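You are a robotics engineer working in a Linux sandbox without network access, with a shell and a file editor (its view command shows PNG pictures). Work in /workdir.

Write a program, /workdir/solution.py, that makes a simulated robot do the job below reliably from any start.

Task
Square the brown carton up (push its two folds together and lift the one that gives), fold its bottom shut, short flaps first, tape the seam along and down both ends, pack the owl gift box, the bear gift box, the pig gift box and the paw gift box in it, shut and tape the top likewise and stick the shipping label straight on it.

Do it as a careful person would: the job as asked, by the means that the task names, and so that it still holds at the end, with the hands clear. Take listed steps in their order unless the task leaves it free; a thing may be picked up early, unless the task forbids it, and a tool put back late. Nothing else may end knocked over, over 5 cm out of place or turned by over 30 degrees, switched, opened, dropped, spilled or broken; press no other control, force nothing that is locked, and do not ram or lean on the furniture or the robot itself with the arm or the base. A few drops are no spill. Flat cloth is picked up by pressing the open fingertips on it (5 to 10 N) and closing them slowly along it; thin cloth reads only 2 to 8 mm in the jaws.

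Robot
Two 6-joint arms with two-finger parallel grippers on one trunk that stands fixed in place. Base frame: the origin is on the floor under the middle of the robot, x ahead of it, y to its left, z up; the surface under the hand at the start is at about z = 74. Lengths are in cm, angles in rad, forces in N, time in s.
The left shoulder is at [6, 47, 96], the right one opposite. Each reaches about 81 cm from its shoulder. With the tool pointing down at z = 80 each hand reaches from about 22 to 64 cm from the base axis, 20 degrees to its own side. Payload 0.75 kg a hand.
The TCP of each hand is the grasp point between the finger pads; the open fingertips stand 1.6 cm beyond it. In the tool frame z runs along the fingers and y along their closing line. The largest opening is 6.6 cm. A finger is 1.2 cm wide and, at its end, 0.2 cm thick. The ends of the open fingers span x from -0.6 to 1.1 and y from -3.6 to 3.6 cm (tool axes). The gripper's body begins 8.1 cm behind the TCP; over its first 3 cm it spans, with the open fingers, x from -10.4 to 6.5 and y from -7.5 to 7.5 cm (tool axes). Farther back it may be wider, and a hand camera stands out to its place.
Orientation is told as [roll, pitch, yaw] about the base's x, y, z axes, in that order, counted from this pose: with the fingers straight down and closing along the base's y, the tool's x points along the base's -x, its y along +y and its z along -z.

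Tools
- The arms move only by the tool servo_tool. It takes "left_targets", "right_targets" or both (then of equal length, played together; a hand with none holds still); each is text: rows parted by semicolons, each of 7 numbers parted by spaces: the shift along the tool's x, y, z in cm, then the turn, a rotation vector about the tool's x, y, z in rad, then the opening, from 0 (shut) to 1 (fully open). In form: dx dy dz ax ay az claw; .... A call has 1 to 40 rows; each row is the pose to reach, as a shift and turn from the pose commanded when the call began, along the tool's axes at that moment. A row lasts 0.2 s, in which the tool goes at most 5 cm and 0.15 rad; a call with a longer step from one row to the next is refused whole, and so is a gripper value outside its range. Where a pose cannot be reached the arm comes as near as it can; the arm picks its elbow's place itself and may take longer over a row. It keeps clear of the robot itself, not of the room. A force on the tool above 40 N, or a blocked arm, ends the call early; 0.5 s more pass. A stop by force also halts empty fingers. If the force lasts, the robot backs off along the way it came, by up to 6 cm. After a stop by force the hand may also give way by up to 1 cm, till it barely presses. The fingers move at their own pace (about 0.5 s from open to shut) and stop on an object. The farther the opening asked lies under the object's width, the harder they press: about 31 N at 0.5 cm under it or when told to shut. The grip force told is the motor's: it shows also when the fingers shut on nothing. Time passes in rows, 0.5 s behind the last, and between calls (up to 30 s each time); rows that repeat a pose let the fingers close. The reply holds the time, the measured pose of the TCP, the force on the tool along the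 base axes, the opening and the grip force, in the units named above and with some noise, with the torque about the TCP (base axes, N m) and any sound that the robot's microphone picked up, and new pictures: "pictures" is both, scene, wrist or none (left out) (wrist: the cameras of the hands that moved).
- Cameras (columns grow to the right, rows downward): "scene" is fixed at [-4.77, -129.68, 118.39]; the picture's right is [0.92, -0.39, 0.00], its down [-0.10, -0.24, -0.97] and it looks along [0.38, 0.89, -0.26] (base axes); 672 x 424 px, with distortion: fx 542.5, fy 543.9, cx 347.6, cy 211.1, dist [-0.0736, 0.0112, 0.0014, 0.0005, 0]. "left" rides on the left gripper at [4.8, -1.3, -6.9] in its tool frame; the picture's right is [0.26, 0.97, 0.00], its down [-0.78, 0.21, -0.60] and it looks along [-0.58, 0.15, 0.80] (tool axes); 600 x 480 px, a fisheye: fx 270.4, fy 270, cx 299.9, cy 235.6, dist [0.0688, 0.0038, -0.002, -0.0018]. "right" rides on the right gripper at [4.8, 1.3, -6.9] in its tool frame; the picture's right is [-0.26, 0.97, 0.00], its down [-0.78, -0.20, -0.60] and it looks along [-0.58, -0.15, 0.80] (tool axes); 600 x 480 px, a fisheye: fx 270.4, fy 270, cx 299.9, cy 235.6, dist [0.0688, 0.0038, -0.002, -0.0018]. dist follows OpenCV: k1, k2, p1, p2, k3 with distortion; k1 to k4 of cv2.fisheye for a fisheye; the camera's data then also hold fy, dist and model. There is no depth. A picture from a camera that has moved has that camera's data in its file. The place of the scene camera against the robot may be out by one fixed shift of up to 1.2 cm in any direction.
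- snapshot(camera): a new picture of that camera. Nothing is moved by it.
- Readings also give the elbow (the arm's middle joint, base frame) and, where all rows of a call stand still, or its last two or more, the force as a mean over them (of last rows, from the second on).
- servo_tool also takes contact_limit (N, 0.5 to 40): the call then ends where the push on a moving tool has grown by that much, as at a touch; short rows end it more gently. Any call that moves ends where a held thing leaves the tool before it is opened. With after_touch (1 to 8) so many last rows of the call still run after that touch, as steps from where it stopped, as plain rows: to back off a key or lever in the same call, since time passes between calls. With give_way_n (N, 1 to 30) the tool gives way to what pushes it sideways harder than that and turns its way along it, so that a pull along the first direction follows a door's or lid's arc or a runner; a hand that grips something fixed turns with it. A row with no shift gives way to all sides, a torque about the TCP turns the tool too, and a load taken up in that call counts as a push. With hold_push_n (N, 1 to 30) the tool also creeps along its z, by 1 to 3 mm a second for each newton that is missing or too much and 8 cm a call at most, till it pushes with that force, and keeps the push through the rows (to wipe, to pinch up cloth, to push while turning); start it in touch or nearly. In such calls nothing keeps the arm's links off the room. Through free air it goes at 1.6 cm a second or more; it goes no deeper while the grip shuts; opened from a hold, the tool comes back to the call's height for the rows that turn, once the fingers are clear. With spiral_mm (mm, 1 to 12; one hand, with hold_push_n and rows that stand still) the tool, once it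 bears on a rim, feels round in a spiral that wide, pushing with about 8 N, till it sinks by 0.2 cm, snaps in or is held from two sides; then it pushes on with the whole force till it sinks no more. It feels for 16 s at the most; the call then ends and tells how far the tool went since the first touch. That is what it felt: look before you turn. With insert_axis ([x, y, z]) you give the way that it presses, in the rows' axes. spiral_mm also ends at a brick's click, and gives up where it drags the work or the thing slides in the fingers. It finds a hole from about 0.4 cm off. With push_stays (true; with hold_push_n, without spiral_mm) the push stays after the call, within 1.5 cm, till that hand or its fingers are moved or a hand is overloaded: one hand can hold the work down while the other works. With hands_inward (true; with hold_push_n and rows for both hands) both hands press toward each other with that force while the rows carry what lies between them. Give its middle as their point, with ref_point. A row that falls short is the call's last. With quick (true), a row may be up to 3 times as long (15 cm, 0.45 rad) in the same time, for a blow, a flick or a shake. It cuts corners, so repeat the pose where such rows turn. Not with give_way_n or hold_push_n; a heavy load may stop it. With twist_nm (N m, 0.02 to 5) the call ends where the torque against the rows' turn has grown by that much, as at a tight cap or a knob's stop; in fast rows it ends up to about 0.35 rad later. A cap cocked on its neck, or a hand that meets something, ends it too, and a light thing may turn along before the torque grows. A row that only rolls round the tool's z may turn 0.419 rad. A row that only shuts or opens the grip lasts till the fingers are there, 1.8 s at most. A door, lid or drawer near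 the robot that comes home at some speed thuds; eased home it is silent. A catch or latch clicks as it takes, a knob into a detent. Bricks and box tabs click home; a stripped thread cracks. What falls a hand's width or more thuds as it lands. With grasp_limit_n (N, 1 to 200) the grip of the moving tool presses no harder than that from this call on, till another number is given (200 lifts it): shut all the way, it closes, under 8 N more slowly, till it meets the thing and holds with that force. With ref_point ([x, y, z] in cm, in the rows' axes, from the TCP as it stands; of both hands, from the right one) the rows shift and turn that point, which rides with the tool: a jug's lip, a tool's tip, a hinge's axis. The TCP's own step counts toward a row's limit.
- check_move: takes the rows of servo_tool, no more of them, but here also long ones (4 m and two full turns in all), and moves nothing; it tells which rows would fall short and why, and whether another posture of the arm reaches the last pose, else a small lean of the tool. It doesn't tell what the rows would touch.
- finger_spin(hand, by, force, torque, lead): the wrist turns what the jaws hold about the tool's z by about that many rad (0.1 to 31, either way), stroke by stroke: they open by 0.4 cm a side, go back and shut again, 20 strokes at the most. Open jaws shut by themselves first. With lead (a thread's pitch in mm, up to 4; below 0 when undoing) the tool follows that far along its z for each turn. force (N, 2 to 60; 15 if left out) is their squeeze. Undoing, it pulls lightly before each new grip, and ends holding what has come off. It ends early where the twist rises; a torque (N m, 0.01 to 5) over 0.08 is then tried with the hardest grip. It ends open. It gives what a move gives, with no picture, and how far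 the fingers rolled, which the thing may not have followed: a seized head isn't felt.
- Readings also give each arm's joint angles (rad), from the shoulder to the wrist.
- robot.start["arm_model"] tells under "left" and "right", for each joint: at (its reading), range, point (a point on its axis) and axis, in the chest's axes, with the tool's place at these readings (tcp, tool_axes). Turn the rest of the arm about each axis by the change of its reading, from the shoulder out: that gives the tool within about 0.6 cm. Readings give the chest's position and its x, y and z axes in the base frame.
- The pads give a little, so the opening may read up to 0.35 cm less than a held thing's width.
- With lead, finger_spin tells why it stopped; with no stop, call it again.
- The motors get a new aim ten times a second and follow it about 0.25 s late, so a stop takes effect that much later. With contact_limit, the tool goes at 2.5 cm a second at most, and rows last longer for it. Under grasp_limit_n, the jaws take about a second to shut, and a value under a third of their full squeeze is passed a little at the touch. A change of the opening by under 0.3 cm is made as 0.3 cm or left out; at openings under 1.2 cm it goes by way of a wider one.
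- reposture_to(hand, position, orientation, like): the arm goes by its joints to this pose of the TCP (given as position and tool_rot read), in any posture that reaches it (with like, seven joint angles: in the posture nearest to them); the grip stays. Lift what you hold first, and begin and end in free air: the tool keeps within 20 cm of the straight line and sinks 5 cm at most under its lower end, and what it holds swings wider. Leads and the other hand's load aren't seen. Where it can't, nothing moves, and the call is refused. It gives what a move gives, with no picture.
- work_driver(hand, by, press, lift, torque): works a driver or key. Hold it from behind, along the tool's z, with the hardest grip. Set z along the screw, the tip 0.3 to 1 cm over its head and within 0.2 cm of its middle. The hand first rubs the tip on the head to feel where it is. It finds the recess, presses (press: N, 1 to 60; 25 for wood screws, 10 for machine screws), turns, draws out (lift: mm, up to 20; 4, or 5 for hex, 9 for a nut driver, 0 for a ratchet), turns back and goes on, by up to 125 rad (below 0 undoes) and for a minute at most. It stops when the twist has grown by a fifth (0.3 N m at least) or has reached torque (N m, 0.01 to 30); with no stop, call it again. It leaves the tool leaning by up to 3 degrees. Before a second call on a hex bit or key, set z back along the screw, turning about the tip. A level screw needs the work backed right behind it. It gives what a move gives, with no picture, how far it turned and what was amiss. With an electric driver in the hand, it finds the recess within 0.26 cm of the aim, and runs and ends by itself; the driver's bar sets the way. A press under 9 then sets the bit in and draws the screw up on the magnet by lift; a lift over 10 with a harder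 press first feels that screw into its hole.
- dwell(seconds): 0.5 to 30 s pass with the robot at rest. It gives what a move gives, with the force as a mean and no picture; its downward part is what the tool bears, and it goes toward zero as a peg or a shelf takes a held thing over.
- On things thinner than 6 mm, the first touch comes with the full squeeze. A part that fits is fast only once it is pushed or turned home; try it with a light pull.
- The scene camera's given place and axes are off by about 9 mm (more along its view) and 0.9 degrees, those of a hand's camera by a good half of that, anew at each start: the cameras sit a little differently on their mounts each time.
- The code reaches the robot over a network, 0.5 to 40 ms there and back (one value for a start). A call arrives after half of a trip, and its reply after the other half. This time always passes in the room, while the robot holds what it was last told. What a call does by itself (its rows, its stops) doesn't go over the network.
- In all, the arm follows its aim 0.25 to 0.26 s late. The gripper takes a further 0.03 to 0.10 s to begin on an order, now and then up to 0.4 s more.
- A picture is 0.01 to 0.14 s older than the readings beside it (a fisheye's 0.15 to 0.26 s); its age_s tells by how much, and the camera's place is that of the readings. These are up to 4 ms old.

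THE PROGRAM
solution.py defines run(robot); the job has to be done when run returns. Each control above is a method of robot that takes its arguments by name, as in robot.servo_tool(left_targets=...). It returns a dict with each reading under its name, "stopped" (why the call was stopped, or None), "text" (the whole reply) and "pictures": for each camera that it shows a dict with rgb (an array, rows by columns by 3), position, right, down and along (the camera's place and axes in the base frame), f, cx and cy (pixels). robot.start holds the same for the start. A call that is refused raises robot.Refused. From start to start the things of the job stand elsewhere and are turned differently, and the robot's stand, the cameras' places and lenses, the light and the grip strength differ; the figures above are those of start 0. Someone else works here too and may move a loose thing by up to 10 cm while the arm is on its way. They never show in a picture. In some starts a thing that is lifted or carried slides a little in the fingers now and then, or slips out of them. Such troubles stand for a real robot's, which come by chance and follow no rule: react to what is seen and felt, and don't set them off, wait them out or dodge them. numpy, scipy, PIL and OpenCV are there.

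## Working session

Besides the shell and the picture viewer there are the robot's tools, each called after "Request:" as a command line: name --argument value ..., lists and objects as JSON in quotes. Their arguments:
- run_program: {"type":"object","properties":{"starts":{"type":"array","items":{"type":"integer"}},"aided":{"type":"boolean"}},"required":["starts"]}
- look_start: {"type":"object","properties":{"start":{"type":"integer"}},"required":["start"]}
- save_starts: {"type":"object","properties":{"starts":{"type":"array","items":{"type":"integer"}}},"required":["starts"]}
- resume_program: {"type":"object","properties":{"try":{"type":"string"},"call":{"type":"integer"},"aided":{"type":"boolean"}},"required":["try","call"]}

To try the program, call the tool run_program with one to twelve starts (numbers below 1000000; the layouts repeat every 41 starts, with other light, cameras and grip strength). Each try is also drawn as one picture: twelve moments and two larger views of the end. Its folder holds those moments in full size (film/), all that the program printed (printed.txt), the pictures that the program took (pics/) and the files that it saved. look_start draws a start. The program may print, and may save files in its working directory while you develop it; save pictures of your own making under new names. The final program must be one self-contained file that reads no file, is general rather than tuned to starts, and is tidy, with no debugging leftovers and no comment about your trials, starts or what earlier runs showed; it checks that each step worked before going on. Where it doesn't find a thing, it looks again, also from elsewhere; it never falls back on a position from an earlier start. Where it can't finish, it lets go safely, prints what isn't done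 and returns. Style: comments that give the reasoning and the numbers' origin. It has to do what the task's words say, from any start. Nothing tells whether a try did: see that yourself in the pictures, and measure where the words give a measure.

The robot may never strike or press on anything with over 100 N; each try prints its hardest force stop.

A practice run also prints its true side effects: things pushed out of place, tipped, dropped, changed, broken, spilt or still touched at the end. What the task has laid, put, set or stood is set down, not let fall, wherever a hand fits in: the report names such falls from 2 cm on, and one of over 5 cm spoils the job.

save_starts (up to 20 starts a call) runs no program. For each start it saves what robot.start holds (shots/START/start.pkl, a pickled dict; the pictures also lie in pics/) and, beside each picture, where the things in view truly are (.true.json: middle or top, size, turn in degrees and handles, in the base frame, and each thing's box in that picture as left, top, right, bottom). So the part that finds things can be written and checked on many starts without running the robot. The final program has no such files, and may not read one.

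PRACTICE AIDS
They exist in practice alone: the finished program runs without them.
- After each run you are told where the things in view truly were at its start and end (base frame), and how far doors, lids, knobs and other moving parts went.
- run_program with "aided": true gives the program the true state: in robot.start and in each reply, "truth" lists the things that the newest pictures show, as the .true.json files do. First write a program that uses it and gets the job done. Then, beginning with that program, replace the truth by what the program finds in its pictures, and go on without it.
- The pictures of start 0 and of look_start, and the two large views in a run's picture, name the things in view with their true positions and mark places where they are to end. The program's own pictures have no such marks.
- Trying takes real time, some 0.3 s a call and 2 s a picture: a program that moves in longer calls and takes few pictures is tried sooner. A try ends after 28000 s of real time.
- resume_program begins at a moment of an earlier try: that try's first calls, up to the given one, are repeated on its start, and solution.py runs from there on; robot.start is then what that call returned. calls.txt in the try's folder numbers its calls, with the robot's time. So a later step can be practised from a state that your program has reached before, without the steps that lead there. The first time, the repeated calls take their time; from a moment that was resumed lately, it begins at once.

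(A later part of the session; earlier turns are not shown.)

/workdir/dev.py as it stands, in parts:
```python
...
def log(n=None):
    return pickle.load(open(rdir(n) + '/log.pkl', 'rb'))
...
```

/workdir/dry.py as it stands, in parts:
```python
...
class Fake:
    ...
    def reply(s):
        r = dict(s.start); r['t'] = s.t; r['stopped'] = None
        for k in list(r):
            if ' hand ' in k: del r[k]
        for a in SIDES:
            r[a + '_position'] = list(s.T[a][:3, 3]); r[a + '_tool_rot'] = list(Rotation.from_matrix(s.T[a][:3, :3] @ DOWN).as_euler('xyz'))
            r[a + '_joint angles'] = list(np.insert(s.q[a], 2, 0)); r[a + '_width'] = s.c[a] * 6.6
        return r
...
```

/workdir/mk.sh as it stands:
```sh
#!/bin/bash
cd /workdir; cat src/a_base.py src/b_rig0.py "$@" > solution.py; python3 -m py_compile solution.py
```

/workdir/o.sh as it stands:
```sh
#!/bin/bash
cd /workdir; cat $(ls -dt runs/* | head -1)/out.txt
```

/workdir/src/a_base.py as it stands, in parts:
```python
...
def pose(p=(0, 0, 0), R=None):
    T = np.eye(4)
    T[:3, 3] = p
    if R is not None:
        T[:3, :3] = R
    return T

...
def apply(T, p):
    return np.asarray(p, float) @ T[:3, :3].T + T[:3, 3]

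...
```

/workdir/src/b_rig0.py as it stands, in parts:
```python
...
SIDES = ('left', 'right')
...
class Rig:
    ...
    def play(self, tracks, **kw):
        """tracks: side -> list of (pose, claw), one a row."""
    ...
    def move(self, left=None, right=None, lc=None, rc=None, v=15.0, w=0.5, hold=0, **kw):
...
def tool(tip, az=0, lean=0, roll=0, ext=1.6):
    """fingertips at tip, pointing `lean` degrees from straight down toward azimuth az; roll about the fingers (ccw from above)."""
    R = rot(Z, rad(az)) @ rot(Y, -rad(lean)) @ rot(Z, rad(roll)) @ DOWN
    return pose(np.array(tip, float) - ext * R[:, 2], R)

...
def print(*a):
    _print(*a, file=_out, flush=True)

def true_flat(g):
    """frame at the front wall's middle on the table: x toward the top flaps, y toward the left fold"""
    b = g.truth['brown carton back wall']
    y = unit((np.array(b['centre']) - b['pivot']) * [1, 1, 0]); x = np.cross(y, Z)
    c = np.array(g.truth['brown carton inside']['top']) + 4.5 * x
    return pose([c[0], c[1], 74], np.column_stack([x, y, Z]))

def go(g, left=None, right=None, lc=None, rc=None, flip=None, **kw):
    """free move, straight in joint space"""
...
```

```bash
cd /workdir && for n in 11 12 16 49 19; do echo "## e$n"; cat exp/e$n.py; done; cat dev.py | head -80
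```

```text
## e11
def main(g):
    C = g.mem['C'] = true_flat(g); ey = C[:3, 1]
    def P(p, az, lean, edge):
        R = axes(heading(rad(az)) * np.sin(rad(lean)) - Z * np.cos(rad(lean)), x=edge)
        return C @ pose(np.array(p) - R @ [0.25, 0, 1.6], R)
    L = lambda y, z: P([0, y, z], -90, 35, -X)
    R = lambda y, z: P([-1, y, z], 90, 30, -X)
    go(g, left=L(12.5, 10), right=R(-29, 10), lc=0, rc=0)
    g.move(left=L(12, 1.5), right=R(-28.5, 1.5), v=5)
    g.move(left=L(12, -2), contact_limit=6)
    g.move(right=R(-28.5, -2), contact_limit=6)
    zl = g.now['left'][2, 3] - L(0, 0)[2, 3]; zr = g.now['right'][2, 3] - R(0, 0)[2, 3]
    print('touch', zl, zr)
    g.move(right=R(-28.5, zr + 2), v=3)
    g.move(right=R(-28.0, zr + 0.8), v=2)
    e = g.now['right'][2, 3] - g.cmd['right'][2, 3]
    g.move(right=R(-25.0, zr + 0.8 - e), v=2, pictures='wrist'); state(g)
    for i in range(5):
        g.move(right=shifted(g.cmd['right'], ey * 0.7 + Z * 0.4), left=shifted(g.cmd['left'], -ey * 0.4), v=2, pictures='scene')
        state(g)
        if g.truth['brown carton back wall']['now'] < 172: break
    g.snap('left'); g.snap('right')
## e12
def main(g):
    C = g.mem['C']; ey = C[:3, 1]; ex = C[:3, 0]
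    T0 = g.now['right']; F0 = apply(T0, [0.25, 0, 1.6])
    H = F0 + 16 * (np.cos(rad(7.5)) * ey - np.sin(rad(7.5)) * Z) - 1.5 * ey
    def R(th, push=0.8):
        F = H + 16 * (-np.cos(rad(th)) * ey + np.sin(rad(th)) * Z)
        F = F + push * unit(H + 22 * ey - F)
        return pose(F, rot(ex, rad(np.interp(th, [0, 90, 130], [0, -15, -20])))) @ pose(-F0) @ T0
    Lp = shifted(g.cmd['left'], ey * 2.2 + ex * 1.5 - Z * 0.5)
    g.move(right=[R(t, p) for t, p in ((10, 3.5), (14, 3), (18, 2), (22, 1.2))], left=[blend(g.cmd['left'], Lp, s) for s in (0, .3, .6, 1)], v=3, pictures='scene'); state(g)
    for a, b in ((22, 55), (55, 90), (90, 110)):
        g.move(right=[R(t) for t in np.linspace(a, b, 8)[1:]], v=6, pictures='both'); state(g)
    g.move(right=shifted(R(100, -2), -4 * ey), v=5, pictures='scene'); state(g)
    g.move(right=R(60, -8), v=5, pictures='scene'); state(g)
    g.move(right=g.cmd['right'], hold=30, pictures='scene'); state(g)
## e16
def main(g):
    C = g.mem['C']; ey = C[:3, 1]
    T = g.now['right']
    g.move(left=[shifted(g.cmd['left'], 4 * ey + 4 * Z), shifted(g.cmd['left'], 10 * ey + 10 * Z), shifted(g.cmd['left'], [-10, 24, 22])], v=10, pictures='scene'); state(g)
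    C, th = carton(g)
    y0 = (inv(C) @ g.now['right'])[1, 3] + 16 * np.cos(rad(th))
    R = lambda a, r: pose(apply(C, [0, y0 - r * np.cos(rad(a)), 1.9 + r * np.sin(rad(a))]), T[:3, :3])
    g.move(right=[R(a, 15.7) for a in np.linspace(th, 158, 5)], v=5, pictures='scene'); state(g)
    for a in (135, 115, 95):
        g.move(right=R(a, 16.5), v=5, pictures='scene'); state(g)
    g.move(right=R(90, 20), v=5, hold=4, pictures='scene'); state(g)
## e49
def main(g):
    C = true_flat(g)
    W = lambda *f: np.r_[C[:3, :3] @ f, 0, 0, 0]
    for claw, d in ((1, 3), (0, -3)):
        D = lambda x, z: C @ tool([x, -8, z], 0, 0)
        go(g, right=D(0, 5), rc=claw); g.move(right=D(0, 1.3), v=5)
        g.play({'right': [(D(x, 1.3), claw, W(0, 0, -6)) for x in (0, 0, *np.linspace(0, d, 6))]})
        g.move(right=D(d, 7), pictures='scene'); state(g)
    g.snap('right'); C = true_flat(g)
    def L(y, z): return C @ tool([0, y, z], -90, 35, 90) @ pose([-.25, 0, 0])
    def R(y, z, lean=22): return C @ tool([0, y, z], 90, lean, -90) @ pose([-.25, 3.3, 0])
    go(g, left=L(12.5, 10), right=R(-28.5, 10), lc=0, rc=1)
    g.move(left=L(12.3, -.3), right=R(-28.3, -.1), v=5)
    zl = g.now['left'][2, 3] - L(0, 0)[2, 3]; zr = g.now['right'][2, 3] - R(0, 0)[2, 3]
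    g.move(left=L(11.2, zl - .4), right=R(-27, zr), v=3)
    def rows(P):
        o = {'left': [], 'right': []}
        for th, f in P:
            p = vec(0, -11 - 16 * np.cos(rad(th)), 16 * np.sin(rad(th)))
            F = f * unit(vec(0, 11, 0) - p)
            o['left'].append((L(11.2, zl), 0, W(0, -F[1], -5)))
            o['right'].append((R(p[1], p[2] + zr - .55), 1, W(*F)))
        return o
    g.play(rows([(2, f) for f in np.linspace(1, 12, 9)]), pictures='both'); state(g)
    g.play(rows([(t, 12) for t in np.linspace(2, 8, 6)]), pictures='scene'); state(g)
    g.play(rows([(t, 12) for t in np.linspace(9, 20, 6)]), pictures='scene'); state(g)
    g.play(rows(zip(np.linspace(22, 50, 10), np.linspace(12, 9, 10))), pictures='scene'); state(g)
    g.play(rows(zip(np.linspace(53, 90, 12), np.linspace(9, 8, 12))), pictures='both'); state(g)
    g.mem['C'] = C; g.mem['z'] = zl, zr
## e19
def main(g):
    g.snap('scene'); C, th = carton(g)
    G = lambda x, p=0: C @ pose([x, -16 * np.cos(rad(th)), 16 * np.sin(rad(th)) + 0.18], rot(Y, rad(p)) @ axes(X, x=-Y))
    go(g, right=shifted(G(-17, 20), Z * 8), rc=0.7)
    g.move(right=G(-16.5, 20), v=8)
    g.move(right=[G(-13, 18), G(-8, 5), G(-6.1)], v=5)
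    g.move(rc=0, hold=4)
    g.move(right=shifted(G(-6.1), Z * 12), v=8)
    B = G(-6.1); R1 = rot(C[:3, 1], rad(90)) @ B[:3, :3]
    yaw = np.arctan2(C[1, 0], C[0, 0])
    R2 = rot(Z, -yaw) @ R1
    g.move(right=[pose([40, -22, 104], R1), pose([43, -9, 102], R2)])
    g.move(right=pose([43, -9, 93.0], R2), v=5)
    g.move(rc=0.4, hold=3); g.move(right=[pose([43, -9, 103], R2), pose([40, -20, 106], R2)], v=10, pictures='scene'); state(g)
    H = {s: hinge(g, s) for s in SIDES}; g.mem['H'] = H
    xm = (H['left'][0, 3] + H['right'][0, 3]) / 2
    for s in SIDES: H[s][0, 3] = xm
    def P(s, th, r, lean=25):
        R0 = rot(Y, -rad(lean)) @ rot(Z, -MIRROR[s] * rad(90)) @ DOWN
        return H[s] @ pose(vec(r * np.sin(rad(th)), 0, r * np.cos(rad(th))) - 1.6 * R0[:, 2], R0)
    def both(*a, **k):
        g.move(left=[P('left', *x) for x in a], right=[P('right', *x) for x in a], pictures='scene', **k); state(g)
    go(g, left=P('left', -15, 12), right=P('right', -15, 12), lc=0, rc=0)
    both((-15, 6.5), (0, 6.5), (20, 6.5), (45, 6.5), v=5)
    both((65, 6.2), (88, 5.8), v=5)
    both((65, 6.5), (30, 7), (0, 9), v=5)
    both((30, 6.5), (65, 6.2), (88, 5.8), (110, 5.2, 18), (130, 4.8, 14), v=5)
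    both((110, 5.2, 18), (88, 5.8), (65, 6.5), (30, 7), (0, 9), v=5)
import pickle, glob, json, sys, os
exec(open('/workdir/src/a_base.py').read())
from PIL import Image
if os.path.exists('/workdir/tmp/a.png'): os.remove('/workdir/tmp/a.png')
np.set_printoptions(suppress=True, linewidth=200, precision=2)
def last(k=1):
    return sorted(glob.glob('/workdir/runs/*'), key=lambda p:int(os.path.basename(p).split('_')[0]))[-k]
def rdir(n):
    return last() if n is None else glob.glob('/workdir/runs/%03d_*' % int(n))[0]
def load(f):
    d = json.load(open(f[:-4] + '.json')); d['rgb'] = np.array(Image.open(f).convert('RGB'))
    return View(d)
def pics(n=None, cam=''):
    return sorted(glob.glob(rdir(n) + f'/pics/*{cam}.png'), key=lambda p:int(os.path.basename(p).split('_')[0]))
def log(n=None):
    return pickle.load(open(rdir(n) + '/log.pkl', 'rb'))
def sheet(ims, out='/workdir/tmp/a.png', cols=3, w=600, names=None):
    o = []
    for k, im in enumerate(ims):
        name = names[k] if names else ''
        if isinstance(im, str):
            name = name or os.path.basename(im)[:-4]
            f = im; im = np.array(Image.open(im).convert('RGB'))
            if f.endswith('left.png') or f.endswith('right.png'): im = im[::-1, ::-1]
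        im = cv2.resize(np.ascontiguousarray(im), (w, int(im.shape[0] * w / im.shape[1])), interpolation=cv2.INTER_AREA if w < im.shape[1] else cv2.INTER_CUBIC)
        cv2.putText(im, name, (4, 14), 0, 0.5, (255, 255, 0), 1, cv2.LINE_AA)
        o.append(im)
    rows = [o[i:i + cols] for i in range(0, len(o), cols)]
    hs = [max(i.shape[0] for i in r) for r in rows]
    W = np.zeros((sum(hs), w * min(cols, len(o)), 3), np.uint8); y = 0
    for r, h in zip(rows, hs):
        for k, im in enumerate(r): W[y:y + im.shape[0], k * w:(k + 1) * w] = im
        y += h
    Image.fromarray(W).save(out)
def top(v, z, x0, x1, y0, y1, s=10, grid=5):
    xs = x1 - (np.arange(int((x1 - x0) * s)) + .5) / s; ys = y1 - (np.arange(int((y1 - y0) * s)) + .5) / s
    P = np.stack([*np.meshgrid(xs, ys, indexing='ij'), np.full((len(xs), len(ys)), z)], -1)
    uv = v.project(P).astype(np.float32)
    im = cv2.remap(v.rgb, uv[..., 0], uv[..., 1], cv2.INTER_CUBIC)
    if grid:
        for x in range(int(np.ceil(x0 / grid)) * grid, int(x1) + 1, grid):
            cv2.putText(im, str(x), (0, int((x1 - x) * s)), 0, .4, (255, 255, 0), 1)
            for y in range(int(np.ceil(y0 / grid)) * grid, int(y1) + 1, grid):
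                cv2.drawMarker(im, (int((y1 - y) * s), int((x1 - x) * s)), (0, 255, 0), 0, 5)
                cv2.putText(im, str(y), (int((y1 - y) * s), im.shape[0] - 3), 0, .4, (255, 255, 0), 1)
    return im
if __name__ == '__main__':
    a = sys.argv[1:]
    cam = a[0] if a else ''
    if cam == 'all': cam = ''
    fs = [f for f in pics(None, cam) if not os.path.basename(f).startswith('000')]
    if len(a) > 3: fs = eval('fs[%s]' % a[3])
    sheet(fs, cols=int(a[1]) if len(a) > 1 else 3, w=int(a[2]) if len(a) > 2 else 500)
def crop(fs, box, cols=4, w=400):
    x0, y0, x1, y1 = box
    sheet([np.array(Image.open(f).convert('RGB'))[y0:y1, x0:x1] if 'scene' in f else f for f in fs], cols=cols, w=w, names=[os.path.basename(f)[:-4] for f in fs])
```

```bash
cd /workdir && ls runs | tail -14; cat runs/059*/out.txt | tail -32 | cut -c1-170
```

```text
046_start16
047_start16
048_start16
049_start16
050_start16
051_start16
052_start16
053_start16
054_start16
055_start16
056_start16
057_start16
058_start16
059_start16
#1 t=2 r p=38.7 -15.4 80.6 e=-0.2 -0.1 0.0 er=1 F=-0 0 1 w=6.6
#2 t=4 r p=38.8 -15.3 77.1 e=-0.1 -0.0 0.2 er=1 F=-4 -4 13 w=6.51
#3 t=6 r p=40.8 -14.8 77.1 e=-1.0 1.1 0.2 er=3 F=-8 -2 17 w=6.55
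#4 t=7 r p=41.8 -16.2 82.0 e=-0.0 -0.3 -0.6 er=1 F=1 -1 -3 w=6.6
   TRUTH bbf=0.0 fbf=0.0 btf=0.0 ftf=0.0 ltf=0.0 rtf=-0.0 bw=178.0 lw=2.0 rw=2.0 ([42.7, -7.2, 74.2], -103.0, 0) ([38.3, -6.2, 82.3], -103.0)
#5 t=8 r p=38.6 -15.2 80.0 e=-0.2 -0.0 -0.6 er=1 F=2 3 -0 w=0.0
#6 t=9 r p=38.7 -15.2 76.9 e=-0.2 0.0 0.0 er=1 F=-2 -3 12 w=0.0
#7 t=11 r p=36.7 -14.9 77.0 e=0.8 -0.4 0.1 er=1 F=5 2 8 w=0.0
#8 t=12 r p=35.8 -14.5 82.1 e=-0.2 0.1 -0.5 er=1 F=-0 1 -2 w=0.0
   TRUTH bbf=0.0 fbf=0.0 lbf=0.0 rbf=-0.0 btf=0.0 ftf=0.0 bw=178.0 lw=2.0 rw=2.0 ([40.5, -7.0, 74.2], -104.0, 0) ([36.2, -6.0, 82.3], -104.0)
#10 t=14 l p=43.7 5.9 84.5 e=-0.3 -0.0 -0.8 er=1 F=-2 2 0 w=0.0
#10 t=14 r p=34.7 -32.6 86.7 e=0.1 -0.1 -0.0 er=1 F=3 1 -1 w=6.59
#11 t=17 l p=44.1 4.9 75.8 e=0.2 -0.8 0.8 er=1 F=-3 3 15 w=0.0
#11 t=17 r p=34.8 -32.3 76.8 e=0.1 -0.1 0.2 er=1 F=-8 -7 23 w=6.58
#12 t=18 l p=44.1 4.8 75.9 e=0.4 0.2 0.4 er=0 F=-6 8 16 w=0.0
#12 t=18 r p=35.0 -32.2 76.8 e=-0.0 -1.3 -0.0 er=3 F=-13 -15 24 w=6.6
#13 t=21 l p=44.0 4.8 76.0 e=0.3 0.1 0.1 er=1 F=5 13 7 w=0.0
#13 t=21 r p=35.0 -30.6 76.9 e=-0.0 0.4 0.0 er=1 F=-4 -15 4 w=6.6
   TRUTH bbf=0.0 fbf=0.0 lbf=0.0 rbf=-0.0 btf=0.0 ltf=0.0 rtf=-0.0 bw=178.0 lw=2.0 rw=2.0 ([40.5, -6.6, 74.2], -104.0, 0) ([36.2, -5.5, 82.4], -104.0)
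#14 t=23 l p=43.9 4.7 75.9 e=0.2 0.0 0.1 er=1 F=6 11 7 w=0.0
#14 t=23 r p=34.8 -30.5 78.4 e=-0.2 0.3 -0.1 er=1 F=-2 -12 -2 w=6.6
   TRUTH bbf=0.0 fbf=0.0 lbf=0.0 rbf=-0.0 btf=0.0 ltf=0.0 rtf=-0.0 bw=178.0 lw=2.0 rw=2.0 ([40.4, -6.6, 74.6], -104.0, 2) ([36.2, -5.2, 82.8], -104.0)
#15 t=24 l p=43.9 4.7 75.9 e=0.2 0.0 0.1 er=1 F=7 13 9 w=0.0
#15 t=24 r p=35.2 -30.2 81.5 e=-0.0 -0.1 -0.2 er=1 F=-2 -14 -1 w=6.6
   TRUTH bbf=0.0 lbf=0.0 rbf=-0.0 btf=0.0 ltf=0.0 rtf=-0.0 bw=178.0 lw=2.0 rw=2.0 ([40.5, -6.6, 75.5], -104.0, 7) ([36.4, -4.6, 83.6], -104.0)
#16 t=27 l p=43.6 4.5 75.9 e=-0.0 -0.1 0.1 er=1 F=4 7 8 w=0.0
#16 t=27 r p=36.1 -24.4 88.5 e=-0.3 1.1 -0.1 er=2 F=-0 -2 -1 w=6.6
   TRUTH bbf=0.0 fbf=0.0 lbf=0.0 rbf=-0.0 btf=0.0 ftf=0.0 ltf=0.0 rtf=-0.0 bw=178.0 lw=2.0 rw=2.0 ([40.7, -5.9, 79.0], -103.0, 26) ([37.1, -1.5, 86.3], -103.0)
#17 t=30 l p=43.5 4.5 75.9 e=0.0 0.0 0.0 er=0 F=0 0 2 w=0.0
#17 t=30 r p=40.6 -20.1 92.9 e=0.0 0.0 0.0 er=0 F=2 -2 2 w=6.6
   STOPPED stopped in row 12 (right hand): the force on the tool passed its limit at 44 N (the readings are from after the stop); the commanded pose is now the measured o
   TRUTH bbf=0.0 lbf=0.0 rbf=-0.0 btf=0.0 ltf=0.0 rtf=-0.0 bw=178.0 lw=2.0 rw=2.0 ([41.8, -5.1, 80.9], -96.0, 38) ([38.0, 0.3, 87.5], -96.0)
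```

```bash
cd /workdir && cat > exp/e50.py <<'EOF'
def main(g):
    C = true_flat(g)
    W = lambda *f: np.r_[C[:3, :3] @ f, 0, 0, 0]
    def L(y, z): return C @ tool([0, y, z], -90, 40, 90) @ pose([-.25, 0, 0])
    def R(y, z, lean=35): return C @ tool([0, y, z], 90, lean, -90) @ pose([-.25, 0, 0])
    def at(s, P): return C[:3, :3].T @ (apply(g.now[s], [.25, 0, 1.6]) - apply(P(0, 0), [.25, 0, 1.6]))
    def say(tag):
        t = g.truth
        F = [(C[:3, :3].T @ g.reply[s + '_wrist_force']).round(0) for s in SIDES]
        print('@', tag, 'wall', t['brown carton right wall']['now'], 'tilt', t['brown carton']['tilt'], 'z', t['brown carton']['centre'][2], 'L', at('left', L)[1:].round(2), 'R', (at('right', R)[1:] - [0, zr]).round(2), F[0][1:], F[1][1:])
    go(g, left=L(12.5, 10), right=R(-28.5, 10), lc=0, rc=0)
    g.move(left=L(12, 1), right=R(-28.3, 1), v=5)
    g.move(left=L(12, -2), contact_limit=5); g.move(right=R(-28.3, -2), contact_limit=5)
    zl = at('left', L)[2]; zr = at('right', R)[2]; print('@', zl, zr)
    yl = at('left', L)[1]
    for h in (0.8, 0.5, 1.0, 0.65, 1.15):
        g.move(right=R(-28.3, zr + 2), v=4); g.move(right=R(-27.9, zr + h), v=2)
        z = zr + h - (at('right', R)[2] - zr - h)
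        g.move(right=R(yl - 38.3, z), v=2)
        def rows(P): return {'left': [(L(yl, zl), 0, W(0, -.5 * f, -8)) for dz, f in P], 'right': [(R(yl - 38.3, z + dz), 0, W(0, f, 0)) for dz, f in P]}
        g.play(rows([(0, f) for f in np.linspace(1, 12, 6)]), pictures='scene'); say(f'h={h} 12N')
        g.play(rows([(d, 12) for d in np.linspace(0, 1.2, 5)]), pictures='scene'); say('  lifted')
        for a in (12, 17, 22):
            g.play(rows([(1.2, f) for f in np.linspace(a, a + 5, 5)]), pictures='scene'); say(f'  {a + 5}N')
            if g.truth['brown carton right wall']['now'] > 4: break
        g.play(rows([(1.2, f) for f in np.linspace(a + 5, 4, 8)] + [(d, 4) for d in np.linspace(1.2, 0, 4)] + [(0, 0)]))
        g.move(right=R(-28.3, zr + h), v=4, pictures='scene'); say('  off')
        if g.truth['brown carton right wall']['now'] > 2.1:
            g.move(right=[R(-28, 5), R(-10, 5), R(-10, 1.0), R(-10, 5), R(-28.3, 5)], v=10, pictures='scene'); say('  pressed')
EOF
./mk.sh exp/e50.py
```

```text
(no output)
```

Request:
run_program --starts '[16]' --aided true

```text
start 16: the program ran to its end; ended at 74 s after 46 calls; force stops 0; side effects: pk carton is still touched; pk carton back is still touched; pk carton front bottom is still touched; pk label feed is still touched; picture: runs/060_start16/film.png
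truly, at the start (base frame, cm): brown carton middle [40.6, -7.4, 74.2], turned -103.0 degrees; owl gift box middle [35.8, 28.1, 76.1], turned -113.0 degrees; brown carton inside top [36.3, -6.4, 82.3], turned -103.0 degrees; bear gift box middle [26.8, 28.5, 75.6], turned -78.0 degrees; pig gift box middle [41.0, 12.7, 75.7], turned -110.0 degrees; paw gift box middle [31.7, 13.2, 75.4], turned -90.0 degrees; shipping label middle [48.9, 24.8, 81.5], turned -59.0 degrees; label feeder middle [51.1, 26.2, 77.7], turned -59.0 degrees; brown carton left bottom flap middle [32.8, -2.5, 74.8], turned to 0.0 degrees (shut 90.0, open 0.0); brown carton front bottom flap middle [31.7, -5.4, 74.2], turned to 0.0 degrees (shut 90.0, open 0.0); brown carton back bottom flap middle [28.1, -20.9, 75.1], turned to 0.0 degrees (shut 90.0, open 0.0); brown carton left wall middle [41.3, -4.5, 74.8], turned to 2.0 degrees (shut 90.0, open 0.0); brown carton right bottom flap middle [27.8, -23.9, 74.5], turned to -0.0 degrees (shut 90.0, open 0.0); brown carton back wall middle [37.0, -23.0, 75.1], turned to 178.0 degrees (shut 90.0, open 0.0); brown carton right wall middle [36.3, -26.0, 74.5], turned to 2.0 degrees (shut 90.0, open 0.0); brown carton left top flap middle [49.8, -6.5, 74.8], turned to 0.0 degrees (shut 90.0, open 0.0)
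truly, at the end (base frame, cm): brown carton middle [47.5, -5.2, 74.4], turned -108.0 degrees; owl gift box middle [35.8, 28.1, 76.1], turned -113.0 degrees; brown carton inside top [43.3, -3.7, 82.6], turned -108.0 degrees; bear gift box middle [26.8, 28.5, 75.6], turned -78.0 degrees; pig gift box middle [40.6, 13.6, 75.7], turned -104.0 degrees; paw gift box middle [31.7, 13.2, 75.4], turned -90.0 degrees; shipping label middle [49.1, 25.3, 81.5], turned -58.0 degrees; brown carton right wall middle [41.7, -23.2, 76.1], turned to 9.7 degrees (shut 90.0, open 0.0); brown carton left bottom flap middle [40.2, 0.5, 76.1], turned to 0.0 degrees (shut 90.0, open 0.0); brown carton left wall middle [48.5, -2.2, 76.1], turned to 9.7 degrees (shut 90.0, open 0.0); brown carton back wall middle [42.7, -20.2, 77.8], turned to 170.3 degrees (shut 90.0, open 0.0); brown carton front bottom flap middle [38.8, -2.4, 74.4], turned to -0.0 degrees (shut 90.0, open 0.0); brown carton right top flap middle [50.0, -25.9, 76.1], turned to 0.0 degrees (shut 90.0, open 0.0); brown carton right bottom flap middle [33.4, -20.5, 76.1], turned to 0.1 degrees (shut 90.0, open 0.0); brown carton back top flap middle [51.4, -23.0, 77.8], turned to 0.0 degrees (shut 90.0, open 0.0); brown carton back bottom flap middle [34.0, -17.3, 77.8], turned to 0.0 degrees (shut 90.0, open 0.0)
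truly, parts that move: brown carton left bottom flap turns from 90 (shut) to 0 (open) degrees: 0 at the start, 0 to 0 on the way, 0 at the end; brown carton front bottom flap turns from 90 (shut) to 0 (open) degrees: 0 at the start, -0.4 to 0.2 on the way, -0 at the end; brown carton back bottom flap turns from 90 (shut) to 0 (open) degrees: 0 at the start, 0 to 0 on the way, 0 at the end; brown carton left wall turns from 90 (shut) to 0 (open) degrees: 2 at the start, 2 to 9.7 on the way, 9.7 at the end; brown carton right bottom flap turns from 90 (shut) to 0 (open) degrees: -0 at the start, -0 to 0.1 on the way, 0.1 at the end; brown carton back wall turns from 90 (shut) to 0 (open) degrees: 178 at the start, 170.3 to 178 on the way, 170.3 at the end; brown carton right wall turns from 90 (shut) to 0 (open) degrees: 2 at the start, 2 to 9.7 on the way, 9.7 at the end; brown carton left top flap turns from 90 (shut) to 0 (open) degrees: 0 at the start, 0 to 0 on the way, 0 at the end
```

```bash
cd /workdir && ./o.sh | grep -E "^@|STOP|NOTE" | cut -c1-150
```

```text
   STOPPED stopped in row 1 (left hand): touch
   STOPPED stopped in row 1 (right hand): touch
@ 0.8317103338680454 -0.0817594537347901
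@ h=0.8 12N wall 2.8 tilt 0 z 74.2 L [12.14  0.77] R [-26.57   1.02] [13. 10.] [-18.   2.]
@   lifted wall 7.6 tilt 0 z 74.2 L [12.22  0.78] R [-26.32   2.39] [12. 11.] [-16.  -1.]
@   17N wall 8.3 tilt 0 z 74.2 L [12.4   0.77] R [-26.09   2.59] [16. 11.] [-21.   0.]
@   off wall 2.0 tilt 0 z 74.2 L [12.37  0.75] R [-28.27   0.68] [3. 9.] [-0. -2.]
@ h=0.5 12N wall 2.0 tilt 1 z 74.3 L [12.4   0.76] R [-26.3   0.7] [13. 12.] [-19.   1.]
@   lifted wall 2.0 tilt 3 z 74.7 L [12.43  0.76] R [-26.13   2.07] [13. 12.] [-14.  -2.]
@   17N wall 2.0 tilt 3 z 74.7 L [12.48  0.77] R [-26.04   2.18] [18. 14.] [-24.  -2.]
@   22N wall 9.7 tilt 0 z 74.2 L [12.59  0.77] R [-25.77   2.38] [22. 15.] [-30.  -0.]
@   off wall 2.0 tilt 0 z 74.2 L [12.38  0.77] R [-28.09   0.33] [3. 8.] [ 0. -1.]
@ h=1.0 12N wall 2.7 tilt 0 z 74.2 L [12.39  0.77] R [-26.36   1.16] [13. 12.] [-18.   1.]
@   lifted wall 7.7 tilt 0 z 74.2 L [12.42  0.77] R [-26.18   2.58] [12. 10.] [-14.  -2.]
@   17N wall 8.4 tilt 0 z 74.2 L [12.52  0.77] R [-25.94   2.77] [14. 10.] [-19.  -1.]
@   off wall 2.0 tilt 0 z 74.2 L [12.13  0.6 ] R [-28.17   1.01] [ 3. 11.] [ 1. -2.]
@ h=0.65 12N wall 2.0 tilt 1 z 74.5 L [12.2   0.58] R [-26.74   0.71] [11. 10.] [-20.   1.]
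@   lifted wall 7.2 tilt 1 z 74.4 L [12.24  0.6 ] R [-26.56   2.09] [10.  8.] [-17.  -2.]
@   17N wall 8.1 tilt 1 z 74.4 L [12.37  0.6 ] R [-26.36   2.31] [17. 10.] [-22.  -1.]
@   off wall 2.0 tilt 1 z 74.3 L [12.45  0.6 ] R [-28.2    0.73] [5. 7.] [ 1. -2.]
@ h=1.15 12N wall 3.3 tilt 0 z 74.2 L [12.58  0.62] R [-26.29   1.32] [13. 10.] [-15.   1.]
@   lifted wall 7.8 tilt 0 z 74.2 L [12.59  0.62] R [-26.13   2.61] [13. 11.] [-13.  -2.]
@   17N wall 9.0 tilt 0 z 74.2 L [12.74  0.6 ] R [-25.9    2.96] [18. 10.] [-20.  -0.]
@   off wall 2.2 tilt 0 z 74.2 L [11.16  0.6 ] R [-27.79   1.18] [-1.  5.] [ 5. -3.]
   STOPPED stopped in row 9 (right hand): the arm was blocked; the commanded pose is now the measured one
@   pressed wall 9.7 tilt 1 z 74.4 L [15.01  0.58] R [-23.47   4.02] [2. 2.] [-2. -2.]
```

```bash
cd /workdir && python3 - <<'EOF'
from dev import *
for e in log():
    r=e['reply']; t=r.get('truth')
    if t:
        t={x['name']:x for x in (t['things'] if isinstance(t,dict) else t)}
        if e['n']>5 and e['n']%1==0: print(e['n'], t['brown carton']['centre'][:2], t['brown carton']['yaw'], r['left_position'][:2], r['right_position'][:2], end=' | ' if e['n']%2 else '\n')
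EOF
python3 dev.py scene 2 500 '-2:'
```

```text
6 [40.6, -7.4] -103.0 [43.84, 4.72] [34.29, -35.36]
7 [41.0, -6.7] -103.0 [44.13, 5.01] [34.63, -34.71] | 8 [41.0, -6.4] -103.0 [44.22, 5.27] [34.57, -34.25]
9 [41.0, -6.3] -104.0 [44.29, 5.33] [34.47, -33.98] | 10 [41.0, -6.1] -104.0 [44.42, 5.49] [34.22, -33.69]
11 [41.1, -6.2] -104.0 [44.5, 5.44] [34.45, -34.11] | 12 [41.1, -6.2] -104.0 [44.49, 5.44] [33.92, -35.82]
13 [41.1, -6.2] -104.0 [44.49, 5.43] [34.15, -35.85] | 14 [41.1, -6.2] -104.0 [44.49, 5.43] [34.36, -35.29]
15 [41.1, -6.3] -104.0 [44.49, 5.42] [34.61, -34.21] | 16 [41.1, -6.2] -104.0 [44.53, 5.46] [34.55, -33.97]
17 [41.1, -6.1] -104.0 [44.53, 5.5] [34.41, -33.77] | 18 [41.0, -6.0] -105.0 [44.55, 5.54] [34.11, -33.61]
19 [41.0, -5.9] -105.0 [44.67, 5.62] [33.94, -33.31] | 20 [41.2, -6.2] -104.0 [44.64, 5.44] [34.59, -34.13]
21 [41.2, -6.2] -104.0 [44.64, 5.43] [34.06, -35.67] | 22 [41.2, -6.2] -104.0 [44.64, 5.42] [34.1, -35.76]
23 [41.2, -6.3] -104.0 [44.64, 5.41] [34.21, -35.25] | 24 [41.2, -6.3] -104.0 [44.64, 5.4] [34.56, -34.18]
25 [41.2, -6.2] -104.0 [44.63, 5.43] [34.53, -34.02] | 26 [41.2, -6.2] -104.0 [44.64, 5.46] [34.54, -33.85]
27 [41.1, -6.0] -105.0 [44.65, 5.56] [34.13, -33.52] | 28 [41.1, -6.2] -105.0 [44.62, 5.48] [34.4, -33.95]
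29 [43.1, -8.6] -110.0 [44.27, 5.25] [34.01, -35.73] | 30 [43.2, -8.8] -110.0 [44.27, 5.25] [34.05, -35.76]
31 [43.7, -8.4] -110.0 [44.27, 5.25] [34.3, -35.34] | 32 [44.8, -7.9] -112.0 [44.27, 5.26] [34.52, -34.57]
33 [44.8, -7.8] -112.0 [44.29, 5.31] [34.5, -34.41] | 34 [44.7, -7.7] -113.0 [44.3, 5.35] [34.44, -34.21]
35 [44.7, -7.6] -113.0 [44.36, 5.47] [34.17, -33.95] | 36 [44.9, -7.6] -112.0 [44.44, 5.54] [34.6, -34.21]
37 [44.8, -9.3] -114.0 [44.43, 5.54] [34.03, -35.78] | 38 [44.9, -9.6] -114.0 [44.44, 5.54] [33.93, -35.86]
39 [45.5, -9.0] -115.0 [44.44, 5.54] [34.17, -35.2] | 40 [44.9, -7.9] -113.0 [44.34, 5.38] [34.52, -34.51]
41 [44.7, -7.3] -112.0 [44.56, 5.64] [34.5, -33.95] | 42 [44.5, -7.3] -113.0 [44.56, 5.65] [34.2, -33.71]
43 [44.6, -7.2] -113.0 [44.67, 5.78] [34.05, -33.46] | 44 [44.7, -7.5] -112.0 [44.6, 5.5] [34.56, -34.16]
45 [43.8, -8.5] -111.0 [43.5, 4.44] [33.97, -35.34] | 46 [47.5, -5.2] -108.0 [46.44, 7.68] [39.23, -32.1]
```

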